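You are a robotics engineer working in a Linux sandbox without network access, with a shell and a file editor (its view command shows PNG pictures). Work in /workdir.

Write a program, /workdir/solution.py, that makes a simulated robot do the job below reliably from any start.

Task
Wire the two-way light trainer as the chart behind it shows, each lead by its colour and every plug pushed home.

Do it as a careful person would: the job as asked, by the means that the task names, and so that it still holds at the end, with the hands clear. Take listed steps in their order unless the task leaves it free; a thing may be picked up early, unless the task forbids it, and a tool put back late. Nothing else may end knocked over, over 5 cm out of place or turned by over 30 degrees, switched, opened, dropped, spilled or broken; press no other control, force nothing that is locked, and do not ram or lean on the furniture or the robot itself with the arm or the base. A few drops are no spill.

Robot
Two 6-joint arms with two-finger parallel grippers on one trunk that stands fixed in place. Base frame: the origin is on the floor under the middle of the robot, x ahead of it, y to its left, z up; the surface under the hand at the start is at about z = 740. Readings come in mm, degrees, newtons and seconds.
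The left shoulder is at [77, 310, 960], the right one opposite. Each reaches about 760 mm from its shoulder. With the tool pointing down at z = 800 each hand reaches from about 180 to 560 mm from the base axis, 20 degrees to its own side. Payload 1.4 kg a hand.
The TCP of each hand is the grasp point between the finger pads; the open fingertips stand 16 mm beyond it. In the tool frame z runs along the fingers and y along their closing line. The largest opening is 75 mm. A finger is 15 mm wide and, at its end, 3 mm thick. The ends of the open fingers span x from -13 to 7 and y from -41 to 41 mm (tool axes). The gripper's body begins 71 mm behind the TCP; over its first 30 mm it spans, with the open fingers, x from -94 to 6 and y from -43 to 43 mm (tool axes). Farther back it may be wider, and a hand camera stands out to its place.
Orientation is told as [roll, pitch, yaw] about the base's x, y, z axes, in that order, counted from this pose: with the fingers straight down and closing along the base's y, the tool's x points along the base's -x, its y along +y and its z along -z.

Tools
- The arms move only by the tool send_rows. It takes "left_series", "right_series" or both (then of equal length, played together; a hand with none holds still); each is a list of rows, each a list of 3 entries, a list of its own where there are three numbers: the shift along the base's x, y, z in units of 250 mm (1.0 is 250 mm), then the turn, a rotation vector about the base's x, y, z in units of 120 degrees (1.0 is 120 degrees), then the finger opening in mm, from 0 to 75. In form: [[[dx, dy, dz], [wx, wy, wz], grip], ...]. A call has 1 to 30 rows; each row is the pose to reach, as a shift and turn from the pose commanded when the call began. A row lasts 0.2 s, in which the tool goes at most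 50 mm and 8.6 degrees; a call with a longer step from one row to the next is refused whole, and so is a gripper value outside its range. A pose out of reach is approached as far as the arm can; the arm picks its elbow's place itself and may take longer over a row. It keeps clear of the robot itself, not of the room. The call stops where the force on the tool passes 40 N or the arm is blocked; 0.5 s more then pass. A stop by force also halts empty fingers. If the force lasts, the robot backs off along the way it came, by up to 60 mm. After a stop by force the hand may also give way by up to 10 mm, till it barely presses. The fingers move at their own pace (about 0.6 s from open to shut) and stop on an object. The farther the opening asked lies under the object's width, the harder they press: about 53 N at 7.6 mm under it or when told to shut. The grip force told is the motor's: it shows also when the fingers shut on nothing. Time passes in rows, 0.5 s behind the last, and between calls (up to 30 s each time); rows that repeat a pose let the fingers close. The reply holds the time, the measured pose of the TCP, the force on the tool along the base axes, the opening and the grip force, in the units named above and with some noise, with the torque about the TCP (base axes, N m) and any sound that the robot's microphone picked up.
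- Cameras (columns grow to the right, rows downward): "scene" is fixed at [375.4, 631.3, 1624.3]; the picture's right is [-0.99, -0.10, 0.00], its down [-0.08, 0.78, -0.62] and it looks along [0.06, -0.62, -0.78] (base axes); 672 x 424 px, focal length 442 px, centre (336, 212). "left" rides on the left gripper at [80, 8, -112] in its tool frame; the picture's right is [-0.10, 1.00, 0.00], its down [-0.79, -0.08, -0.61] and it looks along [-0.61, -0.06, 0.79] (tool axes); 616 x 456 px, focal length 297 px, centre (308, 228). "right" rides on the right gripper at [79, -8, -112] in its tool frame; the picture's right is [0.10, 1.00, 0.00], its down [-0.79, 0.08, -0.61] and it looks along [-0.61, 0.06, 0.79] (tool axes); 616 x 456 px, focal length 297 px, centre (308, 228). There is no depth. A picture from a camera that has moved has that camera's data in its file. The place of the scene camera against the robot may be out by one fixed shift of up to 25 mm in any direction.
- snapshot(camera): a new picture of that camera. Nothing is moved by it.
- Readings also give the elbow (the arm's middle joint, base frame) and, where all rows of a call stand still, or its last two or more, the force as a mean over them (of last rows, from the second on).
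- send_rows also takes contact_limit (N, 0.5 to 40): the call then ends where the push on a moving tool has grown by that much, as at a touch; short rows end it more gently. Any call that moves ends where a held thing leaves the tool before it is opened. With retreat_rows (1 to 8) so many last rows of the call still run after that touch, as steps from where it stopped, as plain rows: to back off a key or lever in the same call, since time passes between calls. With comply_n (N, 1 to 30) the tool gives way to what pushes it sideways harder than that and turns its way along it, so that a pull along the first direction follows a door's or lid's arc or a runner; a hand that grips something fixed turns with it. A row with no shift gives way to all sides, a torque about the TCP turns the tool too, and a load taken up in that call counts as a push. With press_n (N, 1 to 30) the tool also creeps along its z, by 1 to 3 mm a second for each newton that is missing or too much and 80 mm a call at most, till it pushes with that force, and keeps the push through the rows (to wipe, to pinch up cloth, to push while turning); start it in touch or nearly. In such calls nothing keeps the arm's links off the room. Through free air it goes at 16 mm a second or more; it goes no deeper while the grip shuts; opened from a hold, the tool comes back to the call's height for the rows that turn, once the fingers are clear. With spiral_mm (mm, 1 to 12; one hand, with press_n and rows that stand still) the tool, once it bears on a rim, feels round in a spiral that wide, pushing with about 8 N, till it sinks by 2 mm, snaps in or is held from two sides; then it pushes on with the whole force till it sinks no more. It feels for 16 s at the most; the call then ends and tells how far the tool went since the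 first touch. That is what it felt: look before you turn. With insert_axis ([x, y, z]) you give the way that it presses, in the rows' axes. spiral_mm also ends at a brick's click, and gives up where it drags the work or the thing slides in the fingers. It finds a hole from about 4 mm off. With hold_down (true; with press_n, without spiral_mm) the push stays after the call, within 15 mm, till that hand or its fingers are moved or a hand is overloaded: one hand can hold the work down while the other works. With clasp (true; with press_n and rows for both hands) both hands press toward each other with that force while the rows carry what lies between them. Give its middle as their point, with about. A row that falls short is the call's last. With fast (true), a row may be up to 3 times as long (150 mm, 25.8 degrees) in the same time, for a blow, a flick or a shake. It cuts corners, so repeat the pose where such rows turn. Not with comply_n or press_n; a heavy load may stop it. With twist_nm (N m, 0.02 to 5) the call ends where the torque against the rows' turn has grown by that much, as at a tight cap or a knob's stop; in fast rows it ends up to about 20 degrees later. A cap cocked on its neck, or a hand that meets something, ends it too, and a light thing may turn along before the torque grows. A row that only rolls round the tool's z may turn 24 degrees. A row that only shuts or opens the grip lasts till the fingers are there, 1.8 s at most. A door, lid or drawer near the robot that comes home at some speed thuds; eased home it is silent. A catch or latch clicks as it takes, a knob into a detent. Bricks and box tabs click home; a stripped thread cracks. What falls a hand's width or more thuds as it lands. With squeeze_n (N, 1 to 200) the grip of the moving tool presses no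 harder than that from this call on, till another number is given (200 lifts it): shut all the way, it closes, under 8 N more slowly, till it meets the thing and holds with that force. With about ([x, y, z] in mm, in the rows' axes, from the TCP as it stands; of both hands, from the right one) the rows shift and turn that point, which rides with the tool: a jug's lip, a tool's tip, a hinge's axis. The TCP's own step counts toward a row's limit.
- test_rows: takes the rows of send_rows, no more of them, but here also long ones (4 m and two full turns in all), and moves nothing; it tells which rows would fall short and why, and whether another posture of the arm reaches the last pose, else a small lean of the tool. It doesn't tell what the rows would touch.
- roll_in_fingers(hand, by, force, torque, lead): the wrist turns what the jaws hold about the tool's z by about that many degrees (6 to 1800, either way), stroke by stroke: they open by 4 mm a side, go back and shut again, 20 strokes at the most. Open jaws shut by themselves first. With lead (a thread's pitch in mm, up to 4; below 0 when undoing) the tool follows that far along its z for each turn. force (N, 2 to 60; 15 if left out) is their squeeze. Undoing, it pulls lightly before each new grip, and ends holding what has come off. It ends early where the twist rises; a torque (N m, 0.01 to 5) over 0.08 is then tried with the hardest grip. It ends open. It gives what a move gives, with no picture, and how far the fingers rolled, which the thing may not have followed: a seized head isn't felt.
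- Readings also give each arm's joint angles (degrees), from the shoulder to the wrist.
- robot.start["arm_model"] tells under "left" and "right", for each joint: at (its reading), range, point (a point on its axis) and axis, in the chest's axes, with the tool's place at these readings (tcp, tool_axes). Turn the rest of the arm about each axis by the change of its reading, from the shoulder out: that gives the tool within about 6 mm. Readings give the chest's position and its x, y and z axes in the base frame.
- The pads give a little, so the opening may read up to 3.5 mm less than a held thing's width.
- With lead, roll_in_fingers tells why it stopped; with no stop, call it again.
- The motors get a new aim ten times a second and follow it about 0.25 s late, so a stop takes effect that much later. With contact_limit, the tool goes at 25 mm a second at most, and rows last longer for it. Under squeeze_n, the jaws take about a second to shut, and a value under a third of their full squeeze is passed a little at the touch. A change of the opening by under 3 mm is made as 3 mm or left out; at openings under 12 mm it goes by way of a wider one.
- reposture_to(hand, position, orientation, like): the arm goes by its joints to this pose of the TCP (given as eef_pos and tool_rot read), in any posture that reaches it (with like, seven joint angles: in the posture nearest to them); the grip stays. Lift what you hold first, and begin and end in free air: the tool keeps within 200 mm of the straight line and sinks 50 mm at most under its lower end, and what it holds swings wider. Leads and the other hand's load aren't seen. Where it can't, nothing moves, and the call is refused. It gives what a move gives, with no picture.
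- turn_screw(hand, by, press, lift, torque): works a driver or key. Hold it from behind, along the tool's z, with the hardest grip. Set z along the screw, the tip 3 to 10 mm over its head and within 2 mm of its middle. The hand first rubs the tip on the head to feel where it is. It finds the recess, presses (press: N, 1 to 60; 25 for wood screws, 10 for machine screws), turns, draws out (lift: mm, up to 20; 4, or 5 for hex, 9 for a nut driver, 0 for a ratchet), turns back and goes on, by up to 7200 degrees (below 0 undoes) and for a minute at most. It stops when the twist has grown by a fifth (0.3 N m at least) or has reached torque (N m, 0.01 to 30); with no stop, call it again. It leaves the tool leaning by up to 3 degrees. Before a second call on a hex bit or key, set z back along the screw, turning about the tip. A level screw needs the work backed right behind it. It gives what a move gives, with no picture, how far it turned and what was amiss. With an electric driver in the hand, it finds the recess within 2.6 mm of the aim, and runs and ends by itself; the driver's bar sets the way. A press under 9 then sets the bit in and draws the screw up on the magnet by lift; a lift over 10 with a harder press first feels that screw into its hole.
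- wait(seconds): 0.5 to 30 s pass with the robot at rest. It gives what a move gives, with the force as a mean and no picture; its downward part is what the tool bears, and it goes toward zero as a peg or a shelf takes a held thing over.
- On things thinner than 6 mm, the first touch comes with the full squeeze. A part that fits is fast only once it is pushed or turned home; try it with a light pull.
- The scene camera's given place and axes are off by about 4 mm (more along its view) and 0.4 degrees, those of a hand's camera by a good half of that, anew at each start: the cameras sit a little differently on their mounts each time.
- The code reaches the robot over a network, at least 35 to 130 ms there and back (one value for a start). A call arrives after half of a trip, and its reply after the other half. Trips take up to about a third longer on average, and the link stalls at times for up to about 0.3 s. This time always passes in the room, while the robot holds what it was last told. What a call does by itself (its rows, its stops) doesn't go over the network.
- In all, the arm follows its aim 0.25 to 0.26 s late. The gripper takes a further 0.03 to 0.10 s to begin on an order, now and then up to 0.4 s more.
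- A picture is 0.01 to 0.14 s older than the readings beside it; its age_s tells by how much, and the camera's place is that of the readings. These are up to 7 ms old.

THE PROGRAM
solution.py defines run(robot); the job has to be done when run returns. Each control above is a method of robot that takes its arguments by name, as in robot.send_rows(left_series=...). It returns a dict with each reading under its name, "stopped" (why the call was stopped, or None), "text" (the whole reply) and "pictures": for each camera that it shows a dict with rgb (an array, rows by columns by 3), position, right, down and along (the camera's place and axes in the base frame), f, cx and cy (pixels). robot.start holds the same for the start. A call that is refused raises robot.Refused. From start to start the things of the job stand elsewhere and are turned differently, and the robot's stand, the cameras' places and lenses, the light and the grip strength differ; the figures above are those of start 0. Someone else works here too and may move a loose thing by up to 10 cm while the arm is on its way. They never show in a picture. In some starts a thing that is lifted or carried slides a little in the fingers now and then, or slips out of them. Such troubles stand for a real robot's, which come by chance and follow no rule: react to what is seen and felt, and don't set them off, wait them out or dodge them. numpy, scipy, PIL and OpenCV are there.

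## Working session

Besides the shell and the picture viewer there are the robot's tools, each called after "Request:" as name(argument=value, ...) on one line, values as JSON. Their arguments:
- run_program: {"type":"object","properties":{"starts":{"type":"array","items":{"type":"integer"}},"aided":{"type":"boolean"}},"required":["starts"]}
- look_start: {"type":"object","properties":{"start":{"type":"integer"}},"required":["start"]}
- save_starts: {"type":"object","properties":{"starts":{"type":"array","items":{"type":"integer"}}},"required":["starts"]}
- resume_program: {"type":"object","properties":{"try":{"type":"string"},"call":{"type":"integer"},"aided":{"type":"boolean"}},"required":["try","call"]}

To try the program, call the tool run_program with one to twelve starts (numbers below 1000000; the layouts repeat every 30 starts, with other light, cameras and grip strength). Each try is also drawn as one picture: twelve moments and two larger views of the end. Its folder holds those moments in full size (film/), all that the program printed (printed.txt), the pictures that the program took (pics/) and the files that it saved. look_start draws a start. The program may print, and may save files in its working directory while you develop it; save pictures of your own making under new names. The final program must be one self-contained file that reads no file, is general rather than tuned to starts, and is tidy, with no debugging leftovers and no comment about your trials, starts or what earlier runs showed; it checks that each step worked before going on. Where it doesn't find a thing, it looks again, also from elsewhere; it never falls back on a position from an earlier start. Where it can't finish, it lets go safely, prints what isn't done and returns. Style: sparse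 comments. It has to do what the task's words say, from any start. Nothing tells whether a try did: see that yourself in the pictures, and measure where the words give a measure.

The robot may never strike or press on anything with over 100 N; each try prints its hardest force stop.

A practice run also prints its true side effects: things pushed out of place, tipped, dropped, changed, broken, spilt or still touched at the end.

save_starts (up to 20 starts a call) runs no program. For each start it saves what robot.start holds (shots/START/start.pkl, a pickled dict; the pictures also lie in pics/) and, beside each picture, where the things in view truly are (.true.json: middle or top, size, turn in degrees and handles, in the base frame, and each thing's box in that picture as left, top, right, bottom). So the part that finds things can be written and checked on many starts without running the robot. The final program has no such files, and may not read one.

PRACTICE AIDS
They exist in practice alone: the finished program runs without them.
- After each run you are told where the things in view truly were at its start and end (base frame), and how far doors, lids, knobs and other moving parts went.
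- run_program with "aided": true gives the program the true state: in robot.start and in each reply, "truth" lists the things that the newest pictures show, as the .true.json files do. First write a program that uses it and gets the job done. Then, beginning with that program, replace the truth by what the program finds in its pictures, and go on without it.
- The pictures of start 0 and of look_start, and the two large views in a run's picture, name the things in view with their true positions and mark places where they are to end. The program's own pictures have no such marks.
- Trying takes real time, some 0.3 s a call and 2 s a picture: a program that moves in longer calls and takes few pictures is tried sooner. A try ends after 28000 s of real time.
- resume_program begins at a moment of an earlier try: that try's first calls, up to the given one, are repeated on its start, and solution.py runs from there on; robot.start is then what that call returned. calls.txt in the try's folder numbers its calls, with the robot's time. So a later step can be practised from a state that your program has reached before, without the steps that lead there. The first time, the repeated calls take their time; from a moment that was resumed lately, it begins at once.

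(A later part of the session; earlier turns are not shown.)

```bash
cd /workdir/dev; cat p7_job.py
```

```text
CARRY, TRANSIT = TABLE + 120, TABLE + 155
LANE = -115.0
SEATED_SOLIDS = (PLUG_BODY, PLUG_TAIL)
WIGGLE = 0.3 * np.array([(0, 0), (1, 0), (1, 0), (-1, 0), (-1, 0), (0, 1), (0, 1), (0, -1), (0, -1), (0, 0)])


class Job(Rig):
    def __init__(self, robot):
        super().__init__(robot)
        self.panel, self.calibration = Panel(), Calibration(self.arms)
        self.seated, self.loose, self.known = {}, {}, {colour: [] for colour in CHART}
        self.planner = Planner(self.calibration, self.seated)
        self.usable, self.busy = list(self.arms), None

    @property
    def trainer(self):
        return self.calibration.trainer

    def local(self, pose):
        return self.trainer.inv()(pose.p)

    def seated_solids(self):
        return [at_socket(socket, HOME)(solid) for socket in self.seated for solid in SEATED_SOLIDS]

    def rise(self, arm, height):
        tool = arm.tool()
        if tool.p[2] > height - 20:
            return []
        straight = [arm.solve(pose) for pose in [tool.moved([0, 0, 25])] if arm.leeway(pose) > 0]
        return straight + [arm.near(np.r_[tool.p[:2], height], *hand_angles(tool.R))]

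    def park(self, arm):
        azimuth = 35 * arm.sign
        place = arm.base + rot_z(azimuth) @ [230, 0, 90]
        if norm(arm.tool().p - place) > 40:
            self.move(arm, *self.rise(arm, TRANSIT), arm.near(place, azimuth, 0), straight=False)

    def travel(self, arm, goal, settle=False):
        """Brings an empty hand over the top of things to a joint goal."""
        if self.busy is not arm:
            self.park(self.arms[1 - self.arms.index(arm)])
            self.busy = arm
        tool, goals = arm.tool(goal), []
        if norm((tool.p - arm.tool().p)[:2]) > 30 or np.abs(goal - arm.q)[5] > 25:
            goals = self.rise(arm, TRANSIT)
            if tool.p[2] < TRANSIT - 20:
                goals.append(arm.near(np.r_[tool.p[:2], TRANSIT], *hand_angles(tool.R)))
        self.move(arm, *goals, goal, settle=settle, straight=False)

    def sight(self, view, held=()):
        """Matches the panel; returns the trainer's pose as it stands to this arm just now."""
        guess = view.camera.seen_from(self.trainer)
        guesses, reach = [guess], (14, 14)
        if self.calibration.count(view.arm) < 2:
            guesses, reach = [guess.at(Pose(guess.pose.p + [dx, 0, 0], rot([0, pitch, yaw]) @ guess.pose.R))
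                              for dx in (-25, 0, 25) for pitch in (-2, 2) for yaw in (-5, 0, 5)], (90, 40)
        camera, matched, share, covariance = self.panel.locate(view, guesses, reach, self.seated_solids() + list(held))
        dbg('  sight', view.n, view.arm.side, matched, int(100 * share), camera.pose(Calibration.AHEAD) - guess.pose(Calibration.AHEAD), rotvec(camera.pose.R @ guess.pose.R.T))  #DBG
        view.entry['sight'] = (camera.pose.p, camera.pose.R, matched, share)  #DBG
        if matched < 30 or share < 0.65:
            return None
        self.calibration.add_sighting(view, camera.pose, covariance)
        return view.camera.pose @ camera.pose.inv()

    def trainer_guesses(self):
        def suggested(pictures):
            found = [f for p in pictures for f in yellow_labels(np.asarray(p[0]), p[1])]
            return [pose for _, pose in sorted(found, key=lambda f: f[0])]

        pictures = self.robot.start['pictures']
        for names in (['scene'], SIDES):
            yield from suggested([(pictures[n]['rgb'], stated_camera(pictures[n])) for n in names])
        for arm in self.arms:
            for azimuth in (-40, 0, 40):
                self.travel(arm, arm.near(arm.base + rot_z(azimuth) @ [300, 0, 110], azimuth, 15))
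                view = self.look(arm)
                yield from suggested([(view.rgb, view.camera)])

    def calibrate(self, arm):
        middle = np.clip(self.trainer.inv()(arm.base)[1] - 230 * arm.sign, -170, 170)
        views = [View(arm, self.robot.start['pictures'][arm.side])]
        for x, y, z, yaw, tilt, roll in ((-140, 20, 100, -10, 12, 0), (-150, -80, 75, 10, 25, 10), (-120, 110, 110, -45, 15, -10),
                                         (-140, -30, 130, -5, 0, -12), (-100, -40, 60, 0, 25, 0), (-150, 60, 80, 25, 20, 0)):
            p = self.trainer([x, middle + y * arm.sign, z])
            self.travel(arm, arm.near(p, self.trainer.yaw + yaw * arm.sign, tilt, roll * arm.sign))
            views.append(self.look(arm))
            shift = fingertip_shift(arm, views)
            if shift is not None and not self.calibration.count(arm):
                arm.mount_shift = shift
            dbg('  shift', shift)  #DBG
            self.sight(views[-1])
            if self.calibration.count(arm) >= 5 or len(views) > 3 and not self.calibration.count(arm):
                break
        dbg('calibrated', arm.side, self.calibration.place, arm.errors)  #DBG
        return self.calibration.count(arm) >= 2

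    def survey(self):
        for guess in self.trainer_guesses():
            self.calibration.place, self.calibration.records = np.r_[guess.p, guess.yaw], []
            lane = self.trainer([[LANE, y, 0] for y in range(-270, 271, 30)])
            arms = [arm for arm in self.arms if norm(lane - arm.base).min() < 580]
            self.usable = [arm for arm in arms if self.calibrate(arm)]
            if self.usable:
                return self.search(CHART)
        raise Setback('the trainer was not found')

    def scan(self, view, colours, centre, radius):
        """Looks for plugs round a point of the table and brings the list of known ones up to date."""
        hidden = [self.trainer(solid) for solid in TRAINER_SOLIDS + self.seated_solids()]
        scan = TableScan(view.rgb, view.camera, view.free, hidden)
        self.planner.note_clutter(scan)
        for colour in colours:
            found = [(score, plug) for score, plug in scan.plugs(colour, centre, radius) if self.local(plug)[0] > -205]
            dbg('  scan', view.n, colour, *[f'{s:.2f}@{np.r_[self.local(p)[:2], wrap(p.yaw - self.trainer.yaw)].round().astype(int).tolist()}' for s, p in found])  #DBG
            view.entry.setdefault('scans', []).append((colour, centre, radius, [(s, p.p, p.yaw) for s, p in found]))  #DBG
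            if view.truth and len(colours) == 1: found = self.aided(view, colour, centre, radius, found)  #DBG
            self.known[colour] = found + [
                (score, plug) for score, plug in self.known[colour]
                if all(norm(plug.p - new.p) > 25 for _, new in found)
                and not (np.abs(plug.p - centre).max() < radius and scan.sees(plug.p[None, None]))]
        return [plug for _, plug in found]

    def aided(self, view, colour, centre, radius, found):  #DBG
        true = [lying(*(np.array(t['centre']) - 8 * rot_z(t['yaw'] + 90)[:, 0])[:2], t['yaw'] + 90) for t in view.truth if t['name'] == colour + ' plug' and t['centre'][2] < 756]  #DBG
        dbg('     true', *[np.r_[self.local(p)[:2], wrap(p.yaw - self.trainer.yaw)].round().astype(int).tolist() for p in true])  #DBG
        return found  #DBG

    def inspect(self, point, colours, radius, arms=None):
        arm = min(arms or self.usable, key=lambda a: norm(point - a.base) - 120 * (a is self.busy))
        yaw = heading(point - arm.base)
        self.travel(arm, arm.near(np.r_[point[:2], TABLE + 165] - 85 * rot_z(yaw)[:, 0], yaw, 15))
        return self.scan(self.look(arm), colours, point, radius)

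    def search(self, colours, enough=lambda: False):
        zones = [self.trainer([x, y, HALF - SOCKET_HEIGHT]) for x, y in
                 ((110, 350), (-85, 330), (-85, 110), (-85, -110), (-85, -330), (110, -350))]
        start = (self.busy or self.usable[0]).tool().p
        for zone in sorted(zones, key=lambda z: norm(z - start)):
            self.inspect(zone, colours, 170)
            if enough():
                return

    def choose(self, colour, sockets):
        """The best plan for any known plug of a colour, and the socket it is for."""
        options = []
        for score, plug in self.known[colour]:
            socket = min(sockets, key=lambda s: abs(SOCKET_Y[s] - self.local(plug)[1]))
            plan = self.planner.pick(plug, socket, self.usable)
            options.append((plan.cost + 60 * ramp(score, 0.6, 0.3), plan, socket))
        options = [option for option in options if np.isfinite(option[0])]
        return min(options, key=lambda option: option[0])[1:] if options else (None, None)

    def hover(self, colour, sockets):
        """Goes to a plug and looks at it from above till the plan for it stands."""
        for _ in range(6):
            plan, socket = self.choose(colour, sockets)
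            if plan is None:
                self.search([colour], lambda: self.choose(colour, sockets)[0])
                plan, socket = self.choose(colour, sockets)
                if plan is None:
                    raise Lost('no plug within reach was found')
            dbg(' plan', colour, socket, plan.arm.side, plan.cost, self.local(plan.plug)[:2], wrap(plan.plug.yaw - self.trainer.yaw), 'turn/tilt/roll/skew', plan.turn, plan.tilt, plan.roll, plan.skew, plan.direct)  #DBG
            arm = plan.arm
            arm.grip = 50
            self.travel(arm, arm.near(plan.tool.p + [0, 0, 80], *hand_angles(plan.tool.R)))
            self.known[colour] = [k for k in self.known[colour] if k[1] is not plan.plug]
            for plug in self.scan(self.look(arm), [colour], plan.plug.p, 120):
                if norm(plug.p - plan.plug.p) < 20 and abs(wrap(plug.yaw - plan.plug.yaw)) < 25:
                    new = self.planner.pick(plug, socket, [arm])
                    if new.cost < plan.cost + 12 and norm(rotvec(new.tool.R @ plan.tool.R.T)) < 40:
                        return new, socket
        raise Setback('no plug could be made out')

    def pick(self, colour, plan):
        """Shuts the fingers on a lying plug; returns the tool's pose in the plug's frame."""
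        arm, plug = plan.arm, plan.plug
        grasp = plug.inv() @ plan.tool
        arm.grip = OPEN + 0.15 * abs(plan.skew)
        goals = [arm.near(plan.tool.p + [0, 0, 60], *hand_angles(plan.tool.R))]
        for _ in range(3):
            self.move(arm, *goals, arm.solve((plug @ grasp).moved([0, 0, 24])), settle=True, step=25)
            found = [p for p in self.scan(self.look(arm), [colour], plug.p, 36)
                     if norm(p.p - plug.p) < 14 and abs(wrap(p.yaw - plug.yaw)) < 20]
            if not found:
                raise Setback('the plug is not where it was')
            plug, goals = found[0], []
            if norm((arm.tool().p - (plug @ grasp).p)[:2]) < 7:
                break
        gap = self.set_down(arm, plug @ grasp)
        touch = arm.tool()
        dbg('  touch', plug.inv()(touch.p) - grasp.p, 'gap', gap, 'F', arm.force)  #DBG
        if gap > 6.5:
            raise Setback('the fingers stand on something')
        if abs(gap) < 3:
            self.calibration.add_touch(arm)
        self.set_grip(arm, 0)
        dbg('  grip', arm.opening, arm.tool().p - touch.p)  #DBG
        self.check_held(arm)
        self.known[colour] = [k for k in self.known[colour] if norm(k[1].p - plug.p) > 15]
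        return grasp_poses(plan.turn, plan.tilt, 0, plug.inv()(arm.tool()([2, 0, 16]))[0], SHUT)

    def set_down(self, arm, tool):
        """Lowers the fingertips gently onto the table; returns how far above it they seem to be."""
        above, q = arm.solve(tool.moved([0, 0, 6])), arm.solve(tool.moved([0, 0, -2]))
        press = q + arm.give(q, np.array([0, 0, -3.0]), [8, 0, 16])
        if self.drive(arm, [above, *np.linspace(above, press, 5)[1:]], 0.8 * DITHER[2:], step=12):
            raise Setback('the hand met something on its way down')
        return arm.tool()(fingertips(arm.opening))[:, 2].min() - TABLE

    def lift(self, arm, hold, colour, anchor):
        """Raises a gripped plug a little and checks how it sits in the fingers."""
        tool = arm.tool()
        self.tow(arm, arm.near(tool.p + [0, 0, 45] + 10 * self.slack(tool, anchor), *hand_angles(tool.R)))
        view = self.look(arm)
        view.entry['hold'] = (hold.p, hold.R); view.entry['colour'] = colour  #DBG
        dbg('  lifted', view.n, arm.opening, 'stray', 100 * float(stray_cord(view, colour, hold)))  #DBG
        if arm.opening > 12.8:
            raise Setback('the grip is not clean')
        if abs(hand_angles(hold.R)[0]) > 90:
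            return hold
        if stray_cord(view, colour, hold) > 0.07:
            raise Setback('another cord is between the fingers')
        return self.sighted_hold(view, colour, hold)

    def sighted_hold(self, view, colour, hold):
        hold, change, quality = fit_hold(view, colour, hold, np.array([2.5, 0.8, 2.5]))
        dbg('   hold', change, int(100 * quality))  #DBG
        return hold

    def slack(self, tool, anchor):
        """The way in which a lead with one plug in its socket slackens."""
        if anchor is None:
            return np.zeros(3)
        return rot_z(heading(self.trainer([-60, SOCKET_Y[anchor], 0]) - tool.p))[:, 0]

    def carry(self, arm, goal, anchor):
        """Brings the held plug round the trainer's corner and along its front, to above a pose."""
        tool, target = arm.tool(), self.trainer.inv()(goal.p)
        yaw, tilt, _ = hand_angles(tool.R)
        here = self.trainer.inv()(tool.p + 20 * self.slack(tool, anchor))[:2]
        stops = [here]
        if here[0] > -50 and abs(here[1]) > 250:
            side = np.sign(here[1]) * max(abs(here[1]), 335)
            stops += [(here[0], side), (LANE - 20 * (anchor is None), side)]
        elif here[0] > -70:
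            stops.append((LANE + 20, here[1]))
        last = np.array([min(target[0], LANE + 20), target[1]])
        if norm(last - stops[-1]) > 150:
            stops.append(0.4 * np.array(stops[-1]) + 0.6 * last)
        goals = [arm.near(np.r_[self.trainer([x, y, 0])[:2], CARRY], yaw, tilt) for x, y in stops]
        self.tow(arm, *goals, arm.near(np.r_[self.trainer([*last, 0])[:2], CARRY], *hand_angles(goal.R)))

    def lay_down(self, arm, hold, colour, socket, anchor, nearby=False):
        spot = self.planner.resting_place(arm, hold, socket, anchor, nearby)
        tool = spot @ hold
        if nearby and norm((tool.p - arm.tool().p)[:2]) < 100 and self.local(arm.tool())[0] < -50:
            self.tow(arm, arm.near(np.r_[tool.p[:2], max(arm.tool().p[2], tool.p[2] + 40)], *hand_angles(tool.R)))
        else:
            self.carry(arm, tool, anchor)
        self.tow(arm, arm.solve(tool.moved([0, 0, 24])))
        self.set_down(arm, tool)
        self.known[colour].append((1.0, arm.tool() @ hold.inv()))
        self.let_go(arm)

    def let_go(self, arm):
        self.set_grip(arm, 25)
        self.move(arm, *self.rise(arm, arm.tool().p[2] + 70), step=20)

    def insert(self, way, colour):
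        """Feels for the socket with the pin and starts the plug in."""
        arm = way.arm
        above = way.tool(-30, (0, 35))
        self.tow(arm, arm.near(above.p, *hand_angles(above.R)), way.aim(-STANDOFF - 4))
        for radius in (3.0, 5.0, 7.0):
            for _ in range(3):
                self.move(arm, way.aim(-STANDOFF), settle=True, step=20)
                dbg('  before', way.tip())  #DBG
                if norm(way.tip() + [STANDOFF, 0, 0]) < 5:
                    break
            self.check_held(arm)
            view = self.look(arm)
            view.entry['hold'] = (way.hold.p, way.hold.R); view.entry['socket'] = way.socket; view.entry['colour'] = colour  #DBG
            way.hold = self.sighted_hold(view, colour, way.hold)
            plug = self.trainer.inv() @ arm.tool() @ way.hold.inv()
            way.frame = self.sight(view, [plug(solid) for solid in SEATED_SOLIDS]) or self.trainer
            dbg('  seen', way.tip(), self.true_plug(view, way.socket))  #DBG
            self.snapped = False
            turns = np.arange(int(4 * radius))
            spiral = np.linspace(radius, 1, len(turns))[:, None] * rot_z(50 * turns)[:, :2, 0]
            goals = [way.aim(-6), way.aim(-2), way.aim(1)] + [way.aim(3, 2.5, offset) for offset in spiral]
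            goals = [goal + 0.6 * (-1) ** i * DITHER[0] for i, goal in enumerate(goals)]
            stopped = self.drive(arm, goals + [way.aim(4, 3)])
            met = way.tip()[0]
            dbg('   met', way.tip(), 'F', arm.force @ way.frame.R)  #DBG
            stopped = stopped or self.drive(arm, [way.aim(met + 6, 8), way.aim(met + 9, 12)], [np.zeros(6)], step=25)
            dbg('   tried', way.tip(), 'F', arm.force @ way.frame.R)  #DBG
            self.check_held(arm)
            if self.snapped or not stopped and way.tip()[0] - 12 * FLEX + max(0, way.tip()[0] - met - 4) > 3.5:
                return
            self.look(arm)  #DBG
            self.drive(arm, [way.aim(0), way.aim(-8)], step=20)
        raise Setback('the pin does not find the socket')

    def press(self, way):
        """Pushes a plug ever harder till it snaps home, then lets go of it."""
        arm, most = way.arm, way.most_force()
        for force in np.minimum((17, 22, 27, 32), most):
            if self.snapped:
                break
            stopped = self.drive(arm, [way.push(force, torque) for torque in WIGGLE], step=25)
            dbg('   push', force, way.tip(), 'F', arm.force @ way.frame.R, self.snapped)  #DBG
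            if stopped:
                break
        depth = HOME if self.snapped else min(way.tip()[0] - FLEX * norm(arm.force), HOME)
        self.drive(arm, [way.aim(depth + 2, min(5, norm(arm.force))), way.aim(depth)], 0.55 * DITHER[1:], step=25)
        dbg('   eased', way.tip(), 'F', arm.force @ way.frame.R)  #DBG
        depth = way.tip()[0]
        if not self.snapped and depth < 3 and arm.opening > 9.5:
            self.drive(arm, [way.aim(-5), way.aim(-STANDOFF)], step=15)
            raise Setback('the plug has not gone in')
        self.loose.pop(way.socket, None)
        if not self.snapped:
            self.loose[way.socket] = depth
        self.seated[way.socket] = next(c for c in CHART if way.socket in CHART[c])
        self.let_go(arm)

    def press_again(self, socket):
        """Takes hold of a plug that is not yet home, with the hand leaning further for a harder push."""
        tilts = np.array([46, 38, 30])
        holds = grasp_poses(0, tilts, 0, 0 * tilts - 2, SHUT).moved([0, 0, -1.5])
        options = [(cost - tilts[i], arm, holds[i], roll) for arm in self.usable
                   for i, (cost, roll) in enumerate(zip(*self.planner.socket_cost(arm, holds, socket)))]
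        cost, arm, hold, roll = min(options, key=lambda option: option[0])
        if not np.isfinite(cost):
            raise Setback('no arm reaches the socket')
        way, depth = Approach(arm, self.trainer, hold, socket, roll), self.loose[socket]
        dbg('== again', socket, arm.side, cost, depth, way.most_force(), self.reply['clock'])  #DBG
        arm.grip = OPEN
        self.travel(arm, way.aim(depth, offset=(0, 26)), settle=True)
        way.frame = self.sight(self.look(arm)) or self.trainer
        self.move(arm, way.aim(depth), settle=True, step=12)
        self.set_grip(arm, 0)
        self.look(arm)  #DBG
        if arm.opening < 9.5:
            del self.seated[socket], self.loose[socket]
            raise Setback('the plug has left its socket')
        self.snapped = False
        self.press(way)

    def true_plug(self, view, socket):  #DBG
        near = [t for t in view.truth or [] if 'plug' in t['name'] and norm(np.array(t['centre']) - view.arm.tool().p) < 35]  #DBG
        return [(np.round(self.trainer.inv()(np.array(t['centre'], float)) - [0, SOCKET_Y[socket], 0], 1).tolist(), round(wrap(t['yaw'] + 90 - self.trainer.yaw)), t['tilt']) for t in near]  #DBG

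    def plug_in(self, colour):
        """Moves one plug of a lead a step on: into its socket, or to a place from where that can be done."""
        sockets = [s for s in CHART[colour] if s not in self.seated]
        anchor = next((s for s in CHART[colour] if s in self.seated), None)
        plan, socket = self.hover(colour, sockets)
        self.planner.failures.append(plan)
        arm, hold = plan.arm, self.pick(colour, plan)
        try:
            hold = self.lift(arm, hold, colour, anchor)
            (cost,), (roll,) = self.planner.socket_cost(arm, hold[None], socket)
            if plan.turn or not plan.direct and cost >= RELAY or not np.isfinite(cost):
                return self.lay_down(arm, hold, colour, socket, anchor)
            way = Approach(arm, self.trainer, hold, socket, roll)
            self.carry(arm, way.tool(-STANDOFF), anchor)
            self.insert(way, colour)
            self.press(way)
        except Setback as setback:
            dbg('  setback with plug:', setback)  #DBG
            if arm.grip == 0 and arm.opening > 9.5:
                self.lay_down(arm, hold, colour, socket, anchor, nearby=True)
            raise
        self.planner.failures.clear()
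        self.known[colour] = [(0.7 * score, plug) for score, plug in self.known[colour]]
        if anchor is None:
            arm.grip = 75
            y = SOCKET_Y[socket] + np.clip(self.local(plan.plug)[1] - SOCKET_Y[socket], -120, 120)
            self.inspect(self.trainer([-95, y, HALF - SOCKET_HEIGHT]), [colour], 250, [arm])

    def recover(self):
        """Lets go of what is held, from low over the table where that is free, and draws the hand up."""
        arm = self.busy
        tool = arm.tool()
        x, y, _ = self.local(tool)
        if arm.grip == 0 and arm.opening > 9.5 and tool.p[2] > TABLE + 35 and (-170 < x < -55 or x > -170 and abs(y) > 310):
            self.drive(arm, [arm.near(np.r_[tool.p[:2], TABLE + 28], *hand_angles(tool.R))], step=15)
        if arm.grip < 25:
            self.set_grip(arm, 25)
        self.drive(arm, self.rise(arm, TRANSIT) or [arm.cmd], step=20)

    def attempt(self, step, *arguments):
        """Returns False where trying again at once is of no use."""
        try:
            step(*arguments)
        except Setback as setback:
            dbg('  SETBACK', setback)  #DBG
            self.recover()
            return not isinstance(setback, Lost)
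        return True

    def review(self):
        for group in range(4):
            y = SOCKET_Y[3 * group + 1]
            tool = self.trainer @ Pose([-35, y, 88], hand_rotation(0, 22))
            arm = max(self.usable, key=lambda a: min(a.leeway(tool), 15) + (a is self.busy))
            arm.grip = 75
            self.travel(arm, arm.near(tool.p, *hand_angles(tool.R)))
            view = self.look(arm)
            self.sight(view)

    def urgency(self, colour):
        first, second = CHART[colour]
        return -max(second - first, 4), min([self.local(plug)[0] for _, plug in self.known[colour]] + [500])

    def missing(self):
        return [socket for socket in range(12) if socket not in self.seated or socket in self.loose]

    def wire(self):
        self.survey()
        for _ in range(3):
            for colour in sorted(CHART, key=self.urgency):
                for _ in range(7):
                    if all(socket in self.seated for socket in CHART[colour]):
                        break
                    dbg('==', colour, self.reply['clock'], sorted(self.seated))  #DBG
                    if not self.attempt(self.plug_in, colour):
                        break
                    for socket in set(self.loose) & set(CHART[colour]):
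                        self.attempt(self.press_again, socket)
            self.attempt(self.review)
            if not self.missing():
                return


def run(robot):
    job = Job(robot)
    try:
        job.attempt(job.wire)
        for arm in job.arms:
            job.attempt(job.park, arm)
    except Exception:  #DBG
        traceback.print_exc(); dbg(traceback.format_exc())  #DBG
    pickle.dump((LOG, {**robot.start, 'pictures': {k: {**p, 'rgb': None} for k, p in robot.start['pictures'].items()}}), open('log.pkl', 'wb'))  #DBG
    import resource; dbg('END', job.reply['clock'], job.missing(), 'MB', resource.getrusage(0).ru_maxrss // 1024, 'cpu', time.process_time())  #DBG
    missing = [f'{colour} to socket {socket + 1}' for colour in CHART for socket in CHART[colour] if socket in job.missing()]
    print('Not done: ' + ', '.join(missing) if missing else 'All plugs are home.')
```

```bash
cd /workdir/dev; cat p3_face.py p4_plug.py p4b_hand.py; cat lib.py
```

```text
def arc(x, z, a, b, start, end):
    t = np.radians(np.linspace(start, end, 12))
    return list(zip(x + a * np.cos(t), z + b * np.sin(t)))


GLYPHS = {
    'N': [[(-3.8, 15.8), (-3.8, 26.2), (3.8, 15.8), (3.8, 26.2)]],
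    'L': [[(-2.8, 26.2), (-2.8, 16), (4, 16)]],
    '1': [[(-2.8, 24.3), (0.4, 26.2), (0.4, 16)], [(-2.9, 16), (3.4, 16)]],
    '2': [arc(0, 23.5, 2.9, 2.8, 170, -35) + [(-3.1, 16.8), (-3.1, 16), (3.3, 16)]],
    'PE': [[(-8.2, 16), (-8.2, 25.5)] + arc(-4.4, 22.9, 2.7, 2.6, 90, -90) + [(-8.2, 20.3)],
           [(8.2, 25.5), (2.1, 25.5), (2.1, 16.2), (8.4, 16.2)], [(2.1, 21), (7.8, 21)]],
    'COM': [arc(-9.4, 21, 3.5, 3.7, 40, 320), arc(-0.6, 21, 3.5, 3.7, 0, 360),
            [(5.7, 17.2), (5.7, 24.8), (9, 17.2), (12.3, 24.8), (12.3, 17.2)]]}
PANEL_Y, PANEL_Z, CELL = 270, 42, 12


def draw_panel(k=8):
    image = np.full((2 * PANEL_Z * k, 2 * PANEL_Y * k), 160, np.uint8)

    def pixel(u, v):
        return int(round((u + PANEL_Y) * k - 0.5)), int(round((PANEL_Z - v) * k - 0.5))

    cv2.rectangle(image, pixel(-PANEL_Y, PANEL_Z), pixel(PANEL_Y, 34), 240, -1)
    for i, text in enumerate((21, 39, 50, 14)):
        u = (i - 1.5) * GROUP
        cv2.rectangle(image, pixel(u - 60, -19), pixel(u + 60, -35), 50, -1)
        cv2.rectangle(image, pixel(u - text, -23), pixel(u + text, -31.2), 100, -1)
    for u in (-GROUP, 0, GROUP):
        cv2.rectangle(image, pixel(u - 0.5, 34), pixel(u + 0.5, -38), 50, -1)
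    for y, label in zip(SOCKET_Y, SOCKET_LABELS):
        for radius, shade in ((8.4, 40), (4.8, 160), (2.7, 45)):
            cv2.circle(image, pixel(-y, 0), round(radius * k), shade, -1)
        for stroke in GLYPHS[label]:
            line = np.array([pixel(u - y, v) for u, v in stroke])
            cv2.polylines(image, [line], False, 35, int(k * (1.5 if label == 'COM' else 1.9)))
    return image.astype(np.float32)


def panel_grid(half_y, half_z, k=1):
    y, z = np.meshgrid(half_y - (np.arange(2 * half_y * k) + 0.5) / k,
                       half_z - (np.arange(2 * half_z * k) + 0.5) / k)
    return np.stack([0 * y, y, z], -1)


def masked_blur(image, mask, sigma):
    return blur(image * mask, sigma) / (blur(mask, sigma) + 1e-3)


def band_pass(image, mask):
    d = masked_blur(image, mask, 2.5) - masked_blur(image, mask, 9)
    return d / np.sqrt(blur(d * d * mask, 12) + 25) * mask


class PanelLevel:
    """The drawn front panel at k pixels per mm, blurred by sigma mm."""

    def __init__(self, k, sigma, least):
        self.k, self.sigma, self.least, self.points = k, sigma, least, panel_grid(PANEL_Y, PANEL_Z, k)
        small = cv2.resize(draw_panel(), None, fx=k / 8, fy=k / 8, interpolation=cv2.INTER_AREA)
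        self.image = blur(small, np.hypot(sigma, 0.45) * k)
        self.gradient = -k * np.stack(np.gradient(self.image)[::-1], -1)
        y, z = self.points[..., 1], self.points[..., 2]
        self.valid = ((np.abs(y) < 252) & (z > -37.5) & (z < 40)).astype(np.float32)

    def cells(self, a):
        n, (h, w) = CELL * self.k, a.shape[:2]
        return a.reshape(h // n, n, w // n, n, -1).transpose(0, 2, 1, 3, 4).reshape(h * w // n ** 2, n * n, -1)


class Panel:
    """Finds a camera's pose in the trainer frame by matching the printed front panel."""

    def __init__(self):
        self.levels = [PanelLevel(1, 2.5, 0.3), PanelLevel(1, 1.2, 0.5), PanelLevel(2, 0.5, 0.6)]
        self.bands = band_pass(self.levels[1].image, self.levels[1].valid)

    def slide(self, grey, free, camera, reach):
        image, mask = camera.sample([grey, free], panel_grid(PANEL_Y + reach[0], PANEL_Z + reach[1]))
        match = cv2.matchTemplate(band_pass(image, (mask > 0.99).astype(np.float32)), self.bands, cv2.TM_CCORR)
        _, best, _, (col, row) = cv2.minMaxLoc(match)
        return best, camera.at(camera.pose.moved([0, col - reach[0], row - reach[1]]))

    def refine(self, grey, free, camera, schedule):
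        """Returns the camera, the matched cells, their share of those in view, and the covariance."""
        prior, total = np.diag([20.0 ** -2] * 3 + [np.radians(3) ** -2] * 3), np.zeros(6)
        for level in (self.levels[i] for i in schedule):
            image, mask = camera.sample([grey, free], level.points)
            mask = (mask > 0.99).astype(np.float32)
            w = level.cells((blur(mask, level.sigma * level.k) > 0.9) * level.valid)
            count = w.sum(1, keepdims=True) + 1e-6
            seen, drawn, gradient = [
                (a - (a * w).sum(1, keepdims=True) / count) * w for a in
                map(level.cells, (masked_blur(image, mask, level.sigma * level.k), level.image, level.gradient))]
            dd, ss = (drawn ** 2).sum((1, 2)) + 1e-6, (seen ** 2).sum((1, 2)) + 1e-6
            match, gain = (seen * drawn).sum((1, 2)) / np.sqrt(dd * ss), np.sqrt(ss / dd)
            usable = (count.ravel() > 0.4 * w.shape[1]) & (dd > 100 * count.ravel())
            if usable.sum() < 10:
                return camera, 0, 0.0, None
            relative = gain / np.median(gain[usable])
            weight = 6 * (usable & (match > level.least) & (relative > 0.35) & (relative < 2.5)) / (dd * (1.06 - match))
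            gradient = gradient - drawn * (gradient * drawn).sum(1, keepdims=True) / dd[:, None, None]
            H = gradient.transpose(0, 2, 1) @ gradient * weight[:, None, None]
            b = (gradient * (drawn - seen / gain[:, None, None])).sum(1) * weight[:, None]
            ray = level.cells(level.points).mean(1) - camera.pose.p
            motion = np.concatenate([np.tile(np.eye(3), (len(ray), 1, 1)),
                                     np.cross(np.eye(3), ray[:, None]).transpose(0, 2, 1)], 2)
            J = motion[:, 1:] - ray[:, 1:, None] / ray[:, :1, None] * motion[:, :1]
            information = (J.transpose(0, 2, 1) @ H @ J).sum(0) + prior
            step = np.linalg.solve(information, np.einsum('cia,ci->a', J, b) - prior @ total)
            total += step
            camera = camera.at(Pose(camera.pose.p - step[:3], rot(-np.degrees(step[3:])) @ camera.pose.R))
        matched = int((match[usable] > 0.75).sum())
        return camera, matched, matched / usable.sum(), np.linalg.inv(information)

    def locate(self, view, guesses, reach, hidden=()):
        grey = view.rgb[..., :2].min(-1).astype(np.float32)
        free = view.free * (1 - guesses[0].silhouette(hidden, grey.shape, 2))
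        starts = sorted((self.slide(grey, free, g, reach) for g in guesses), key=lambda s: -s[0])[:5]
        rough = [self.refine(grey, free, camera, (0, 0, 0, 1, 1)) for _, camera in starts]
        return self.refine(grey, free, max(rough, key=lambda r: r[1])[0], (1, 2, 2, 2))


class Calibration:
    """Fits the trainer's place and the arms' errors to sightings of the panel and touches of the table."""
    SPREAD = np.array([1.0, 0.7, 0.7, 2.5, 2.5, 2.5, 0.3, 0.3, 0.3, 0.3, 0.3])
    AHEAD = np.array([0.0, 0.0, 180.0])

    def __init__(self, arms):
        self.arms, self.records = arms, []
        self.place = np.array([0.0, 0.0, TABLE + SOCKET_HEIGHT, 0.0])

    @property
    def trainer(self):
        return Pose(self.place[:3], rot_z(self.place[3]))

    def count(self, arm):
        return sum(owner is arm for owner, _ in self.records)

    def add_sighting(self, view, seen, covariance):
        arm, q, G = view.arm, view.q, np.diag([1.0] * 3 + [np.degrees(1)] * 3)
        G[:3, 3:] = np.cross(np.eye(3), seen.R @ self.AHEAD).T
        spread = 9 * G @ covariance @ G.T + np.diag([0.8 ** 2] * 3 + [0.25 ** 2] * 3)
        whiten = np.linalg.cholesky(np.linalg.inv(spread)).T

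        def misfit(place, errors):
            camera = Pose(place[:3], rot_z(place[3])).inv() @ arm.tool(q, errors) @ arm.mount(errors)
            return whiten @ np.r_[seen(self.AHEAD) - camera(self.AHEAD), rotvec(seen.R @ camera.R.T)]

        self.add(arm, misfit)

    def add_touch(self, arm):
        q, tips = arm.q, fingertips(arm.opening)
        self.add(arm, lambda place, errors: arm.tool(q, errors)(tips)[:, 2:].min(0) - TABLE)

    def add(self, arm, misfit):
        self.records.append((arm, misfit))
        x = np.concatenate([self.place] + [arm.errors for arm in self.arms])
        spread = np.r_[1e3, 1e3, 1.5, 1e2, self.SPREAD, self.SPREAD]
        mean = np.r_[self.place[:2], TABLE + SOCKET_HEIGHT, self.place[3], np.zeros(22)]
        rows = []
        for arm, misfit in self.records[:12] + self.records[12:][-28:]:
            index = np.r_[:4, np.arange(11) + 4 + 11 * self.arms.index(arm)]
            r = misfit(x[:4], x[index[4:]])
            J = np.zeros((len(r), len(x)))
            for i, y in zip(index, x[index] + 0.05 * np.eye(15)):
                J[:, i] = (misfit(y[:4], y[4:]) - r) / 0.05
            rows.append((r, J))
        step = np.zeros(len(x))
        for i in range(5):
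            A, b = np.diag(spread ** -2.0), (mean - x) / spread ** 2
            for r, J in rows:
                weight = 1 / (1 + norm(r + J @ step) ** 2 / (4 + 2 * len(r))) if i else 1.0
                A, b = A + weight * J.T @ J, b - weight * J.T @ r
            step = np.linalg.solve(A, b)
        x = x + step
        self.place = x[:4]
        for i, arm in enumerate(self.arms):
            arm.errors = x[4 + 11 * i:15 + 11 * i]
def ring(x, radius):
    t = np.radians(np.arange(0, 360, 45))
    return np.stack([0 * t + x, radius * np.cos(t), radius * np.sin(t)], -1)


PLUG_BODY = np.vstack([corners((1 - BODY, BODY - 1), (-HALF, HALF), (-4.4, 4.4)),
                       corners((1 - BODY, BODY - 1), (-4.4, 4.4), (-HALF, HALF)), ring(-BODY, 5.2), ring(BODY, 5.2)])
PLUG_TAIL = np.vstack([ring(-BODY, 3.9), ring(-TAIL, 2.5)])
PLUG_PIN = np.vstack([ring(BODY, 2.0), ring(PIN, 2.0)])
TRAINER_SOLIDS = [corners((-2, 102), (-271, 271), (-40, 36)), corners((12, 92), (-225, 105), (34, 50)),
                  corners((25, 80), (-215, -163), (34, 72))]


def colour_features(rgb, free=1.0):
    """Log ratios red/green and blue/green and log brightness, with the wood as reference."""
    image = rgb.astype(np.float32)
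    r, g, b = np.moveaxis(image + 1, -1, 0)
    wood = (r > 1.08 * g) & (r < 1.5 * g) & (b < 0.75 * g) & (b > 0.42 * g) & (g > 70) & (free > 0)
    if wood.sum() > 500:
        image = image * (np.float32([205, 165, 100]) / np.median(image[wood], 0))
    r, g, b = np.moveaxis(np.log(blur(image, 0.6) + 10), -1, 0)
    return r - g, b - g, (r + g + b) / 3


def colour_map(features, colour):
    red, blue, light = features
    tests = {
        'blue': lambda: [ramp(blue - red, -0.1, 0.45), ramp(blue, -0.1, 0.1)],
        'green': lambda: [ramp(red, -0.05, -0.4), ramp(blue, -0.1, -0.35)],
        'orange': lambda: [ramp(red, 0.33, 0.52), ramp(blue + 0.5 * light, 1.85, 1.65) + ramp(light, 4.45, 4.65)],
        'brown': lambda: [ramp(red + 0.25 * blue, 0.14, 0.26), ramp(light, 4.85, 4.5), ramp(blue, -0.95, -0.75)],
        'grey': lambda: [ramp(blue - red, -0.55, -0.3), ramp(blue - red, 0.3, 0.1), ramp(red, -0.2, -0.08),
                         ramp(light, 4.1, 4.4)],
        'black': lambda: [ramp(light, 4.7, 4.3), ramp(red, 0.36, 0.24), ramp(red, -0.25, -0.1), ramp(blue, 0.3, 0.1)],
        'wood': lambda: [ramp(red, 0.08, 0.14), ramp(red, 0.45, 0.36), ramp(blue, -0.28, -0.38), ramp(light, 4.2, 4.5)],
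        'yellow': lambda: [ramp(blue, -0.85, -1.05), ramp(red, 0.42, 0.34), ramp(red, 0.0, 0.08), ramp(light, 4.3, 4.5)],
    }
    return np.min(tests[colour](), 0).astype(np.float32)


def yellow_labels(rgb, camera):
    """Trainer poses suggested by its yellow supply label."""
    mask = colour_map(colour_features(rgb), 'yellow') > 0.5
    mask = cv2.morphologyEx(mask.astype(np.uint8), cv2.MORPH_CLOSE, np.ones((3, 3), np.uint8))
    found = []
    for contour in cv2.findContours(mask, cv2.RETR_EXTERNAL, cv2.CHAIN_APPROX_NONE)[0]:
        if len(contour) > 30:
            outline = camera.on_level(contour[:, 0], TABLE + SOCKET_HEIGHT + YELLOW_LABEL[2])[:, :2].astype(np.float32)
            centre, size, angle = cv2.minAreaRect(outline)
            if 50 < min(size) and max(size) < 110 and cv2.contourArea(outline) > 0.7 * size[0] * size[1]:
                yaw = (angle + 45) % 90 - 45
                place = np.r_[centre, TABLE + SOCKET_HEIGHT] - rot_z(yaw) @ (YELLOW_LABEL * [1, 1, 0])
                found.append((abs(min(size) - 72) + abs(max(size) - 80), Pose(place, rot_z(yaw))))
    return found


def lying(x, y, yaw):
    return Pose([x, y, TABLE + HALF], rot_z(yaw))


class Patch:
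    """An enlarged cut-out of some maps, on which solids can be drawn to a fraction of a pixel."""

    def __init__(self, camera, maps, centre, radius):
        depth = max((centre - camera.pose.p) @ camera.pose.R[:, 2], 40.0)
        zoom = 2.5 * depth / camera.f
        size = int(2.5 * 2 * radius)
        self.camera = Camera(camera.pose, camera.f * zoom,
                             (camera.centre - camera.project(centre)) * zoom + size / 2)
        warp = np.c_[np.eye(2) * zoom, self.camera.centre - camera.centre * zoom]
        self.maps = [cv2.warpAffine(m, warp, (size, size)) for m in maps]

    def draw(self, solids, pose):
        mask = np.zeros(self.maps[0].shape, np.uint8)
        for solid in solids:
            hull = cv2.convexHull((self.camera.project(pose(solid)) * 16).astype(np.int32))
            cv2.fillConvexPoly(mask, hull, 255, cv2.LINE_AA, 4)
        return mask.astype(np.float32) / 255


def climb(score, start, steps, evaluations=90):
    simplex = np.vstack([start, start + np.diag(steps)])
    return minimize(lambda x: -score(x), start, method='Nelder-Mead',
                    options={'initial_simplex': simplex, 'maxfev': evaluations, 'xatol': 0.1, 'fatol': 1e9}).x


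class TableScan:
    """Looks for plugs that lie on the table in one picture."""

    def __init__(self, rgb, camera, free, hidden):
        self.camera = camera
        self.free = free * (1 - camera.silhouette(hidden, rgb.shape, 1))
        self.features = colour_features(rgb, self.free)
        self.wood = colour_map(self.features, 'wood')
        self.other = {c: colour_map(self.features, c) for c in CHART}

    def sees(self, points):
        steep = norm(points - self.camera.pose.p) < 2.0 * (self.camera.pose.p[2] - TABLE)
        return steep & (self.camera.sample([self.free], points)[0] > 0.99)

    def candidates(self, colour, centre, radius):
        """Peaks of a bar-shaped filter, turned in steps, over the table seen from above."""
        axis = np.arange(-radius, radius + 1, 2.0)
        y, x = np.meshgrid(centre[1] + axis, centre[0] + axis)
        points = np.stack([x, y, 0 * x + TABLE + HALF], -1)
        own, wood, free = self.camera.sample([self.other[colour] * self.free, self.wood * self.free, self.free], points)
        own *= np.linalg.norm(points - self.camera.pose.p, axis=-1) < 3.0 * (self.camera.pose.p[2] - TABLE)
        dy, dx = np.meshgrid(np.arange(-24, 25, 2.0), np.arange(-24, 25, 2.0))
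        responses = []
        for angle in np.radians(np.arange(0, 180, 15)):
            along = np.abs(dx * np.cos(angle) + dy * np.sin(angle))
            across = np.abs(dy * np.cos(angle) - dx * np.sin(angle))
            core, flank = 1.0 * (along < 15) * (across < 5), 1.0 * (along < 15) * (across > 11) * (across < 17)
            responses.append(cv2.filter2D(own, -1, core / core.sum() - 0.7 * flank / flank.sum()))
        best = np.max(responses, 0) * (blur(wood, 10) > 0.15 * blur(free, 10))
        peaks = np.argwhere((best > 0.42) & (best == cv2.dilate(best, np.ones((5, 5), np.uint8))))
        peaks = sorted(map(tuple, peaks), key=lambda rc: -best[rc])[:6]
        return [np.array([x[rc], y[rc], 15.0 * np.argmax([r[rc] for r in responses])]) for rc in peaks]

    def fit(self, colour, start):
        """Fits the plug's outline; returns its score and pose."""
        others = np.max([m for c, m in self.other.items() if c != colour], 0) * (1 - self.other[colour])
        patch = Patch(self.camera, [self.other[colour], others, self.free, self.wood], lying(*start).p, 62)
        own, others, free, wood = patch.maps
        gain = (2 * own - 1 + 0.7 * others) * free
        x = climb(lambda x: (gain * patch.draw([PLUG_BODY, PLUG_TAIL], lying(*x))).sum(), start, [2, 2, 8])
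        pose = lying(*x)
        body = patch.draw([PLUG_BODY], pose)
        margin = cv2.dilate(body, np.ones((19, 19), np.uint8)) - cv2.dilate(body, np.ones((7, 7), np.uint8))

        def share(image, mask, unseen):
            return ((image * mask * free).sum() + 20 * unseen) / ((mask * free).sum() + 20)

        def outside(solid):
            return patch.draw([solid], pose) * (1 - body)

        cord = max(share(own, outside(np.vstack([ring(-TAIL, 1), ring(-TAIL - 16, 1) + [0, s, -1]])), 0.4)
                   for s in range(-8, 9, 2))
        score = (share(own + 0.5 * others, body, 0) - share(own, margin, 0)
                 + 0.4 * (share(own, outside(PLUG_TAIL), 0.4) + cord - 2)
                 - 0.3 * share(own, outside(PLUG_PIN * [1, 1.8, 1.8]), 0.4)
                 - 0.3 * share(own, outside(np.vstack([ring(PIN + 3, 1.5), ring(PIN + 12, 1.5)])), 0.2)
                 - ramp(share(wood, margin, 0), 0.25, 0.0) * 0.5
                 - ramp((body * free).sum() / (body.sum() + 1), 0.85, 0.3))
        return score, pose

    def plugs(self, colour, centre, radius):
        fits = [self.fit(colour, start + [0, 0, flip])
                for start in self.candidates(colour, centre, radius) for flip in (0, 180)]
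        found = []
        for score, pose in sorted(fits, key=lambda f: -f[0]):
            if score > 0.3 and all(norm(pose.p - other.p) > 11 for _, other in found):
                found.append((score, pose))
        return found




def plug_edges():
    """Pairs of points just inside and just outside the edges that show in the fingers, with weights."""
    edges = [((14.4, y, 5.4), (0.5, 0, 0.87), 1.0) for y in (-4, -3.3, -2.6, 2.6, 3.3, 4)]
    edges += [((-14.2, y, 5.6), (0.5, 0, 0.87), 0.3) for y in (-3, -1, 1, 3)]
    for s in (1, -1):
        edges += [((-14.4, 4.2 * s, -5.3), (-0.5, 0.2 * s, -0.85), 0.7), ((-14.5, 5.2 * s, -4.8), (-0.35, 0.7 * s, -0.6), 0.7),
                  ((-14.3, 5.9 * s, -3), (0, s, 0), 0.4), ((-23.5, 2.5 * s, 0), (0, s, 0), 0.3)]
    points, normals, weights = map(np.array, zip(*edges))
    return points, normals, weights


def fit_hold(view, colour, hold, spread):
    """Corrects the pose of the plug in the fingers by its edges in the picture."""
    features = colour_features(view.rgb, view.free)
    image = np.log(blur(view.rgb.astype(np.float32), 0.5) + 12)
    wood, own = colour_map(features, 'wood'), colour_map(features, colour)
    points, normals, weights = plug_edges()
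    changes = corners(np.arange(-10, 10.1, 1), np.arange(-5, 5.1, 1 / 3), np.arange(-14, 14.1, 2))
    plugs = hold.inv() @ Pose(np.insert(changes[:, :2], 1, 0, 1), about(1, changes[:, 2]))
    inner, outer = [view.in_hand.sample([image, wood, own], plugs(points + d * normals)) for d in (-0.6, 0.6)]
    contrast = norm(inner[0] - outer[0])
    score = contrast / (contrast + 0.2)
    rim = weights != 0.3
    deep, far = [view.in_hand.sample([wood, own], plugs(points + d * normals)) for d in (-1.5, 1.5)]
    score += rim * (-0.6 * deep[0] + (0.4 * (deep[1] - far[1]) if colour in ('green', 'blue', 'orange') else 0))
    total = score @ weights - 1.2 * np.log1p(((changes / spread) ** 2).sum(1) / 2)
    best = total.argmax()
    near = np.exp(4 * (total - total[best])) * (np.abs(changes - changes[best]) <= (4, 2, 4)).all(1)
    change = near @ changes / near.sum()
    return (hold.inv() @ Pose([change[0], 0, change[1]], about(1, change[2]))).inv(), change, score[best] @ weights / weights.sum()


def stray_cord(view, colour, hold):
    """The share of the held plug that is covered by a brightly coloured cord of another lead."""
    features = colour_features(view.rgb, view.free)
    others = np.max([colour_map(features, c) for c in ('green', 'blue', 'orange')
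                     if c != colour and (c, colour) != ('orange', 'brown')], 0)
    top = hold.inv()(corners(np.arange(-14, 13), np.arange(-4, 4.1, 0.5), (HALF,)))[None]
    return view.in_hand.sample([others], top)[0].mean()
import json,sys,os,glob
PARTS=[p for p in sorted(os.listdir('/workdir/dev')) if p[0]=='p' and p[1].isdigit() and p.endswith('.py')]
for _p in PARTS: exec(compile(open('/workdir/dev/'+_p).read(),'/workdir/dev/'+_p,'exec'))
np.set_printoptions(precision=1,suppress=True,linewidth=170)
def dbg(*a): pass
class Run:
    def __init__(s,name):
        s.dir=glob.glob(f'/workdir/runs/*{name}')[-1]
        s.log,s.start=pickle.load(open(s.dir+'/log.pkl','rb'))
        s.snaps={e['n']:e for t,e in s.log if t=='snap'}
        s.files=sorted((f for f in glob.glob(s.dir+'/pics/*.png') if not f.split('/')[-1].startswith('000') and 'scene' not in f),key=lambda f:int(f.split('/')[-1].split('_')[0]))
        s.arms={x:Arm(s.start,x) for x in SIDES}
    def view(s,n,final=False):
        import copy
        e=s.snaps[n]; a=copy.copy(s.arms[e['side']]); a.errors=e['errors']; a.mount_shift=e['shift']; a.opening=e['opening']; a.q=e['q']
        v=View(a,{**e['picture'],'rgb':cv2.imread(s.files[n-1])[...,::-1].copy()}); v.truth=e['truth']; v.n=n; v.entry=e
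        v.trainer=Pose(e['place'][:3],rot_z(e['place'][3])); return v
    def sheet(s,ns,cols=3,scale=0.8,out='/workdir/dev/t.png'):
        ims=[]
        for n in ns:
            im=cv2.imread(s.files[n-1])[::-1,::-1].copy(); cv2.putText(im,str(n),(5,22),0,0.8,(255,0,255),2); ims.append(im)
        tile(ims,out,cols,scale)
def zoomed(v,cam,centre,half=60,z=5):
    u,w=cam.project(np.array(centre,float))
    M=np.array([[z,0,(half-u)*z],[0,z,(half-w)*z]])
    im=cv2.warpAffine(np.ascontiguousarray(v.rgb[...,::-1]),M,(2*half*z,2*half*z),flags=cv2.INTER_CUBIC)
    return im,Camera(cam.pose,cam.f*z,cam.centre*z+M[:,2])
def outline(im,cam,solids,pose,col):
    for s in solids: cv2.polylines(im,[cv2.convexHull((cam.project(pose(s))*16).astype(np.int32))],True,col,1,cv2.LINE_AA,4)
from tile import tile
```

```bash
cd /workdir; ls runs; ls runs/015_start9 runs/015_start9/film; nproc; free -g; du -sh runs
```

```text
002_start1
004_start0
005_start0
005_start1
005_start2
006_start0
007_start0
008_start0
009_start0
010_start0
011_start0
012_start0
013_start0
014_start0
014_start16
015_start14
015_start17
015_start25
015_start27
015_start3
015_start5
015_start7
015_start9
runs/015_start9:
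calls.txt
dbg.txt
film
film.png
log.pkl
pics
printed.txt
solution.py

runs/015_start9/film:
00_0s.png
01_37s.png
02_88s.png
03_130s.png
04_182s.png
05_286s.png
06_401s.png
07_628s.png
08_739s.png
09_874s.png
10_1079s.png
11_1250s.png
2
               total        used        free      shared  buff/cache   available
Mem:               3           0           3           0           0           3
Swap:              0           0           0
1.1G	runs
```

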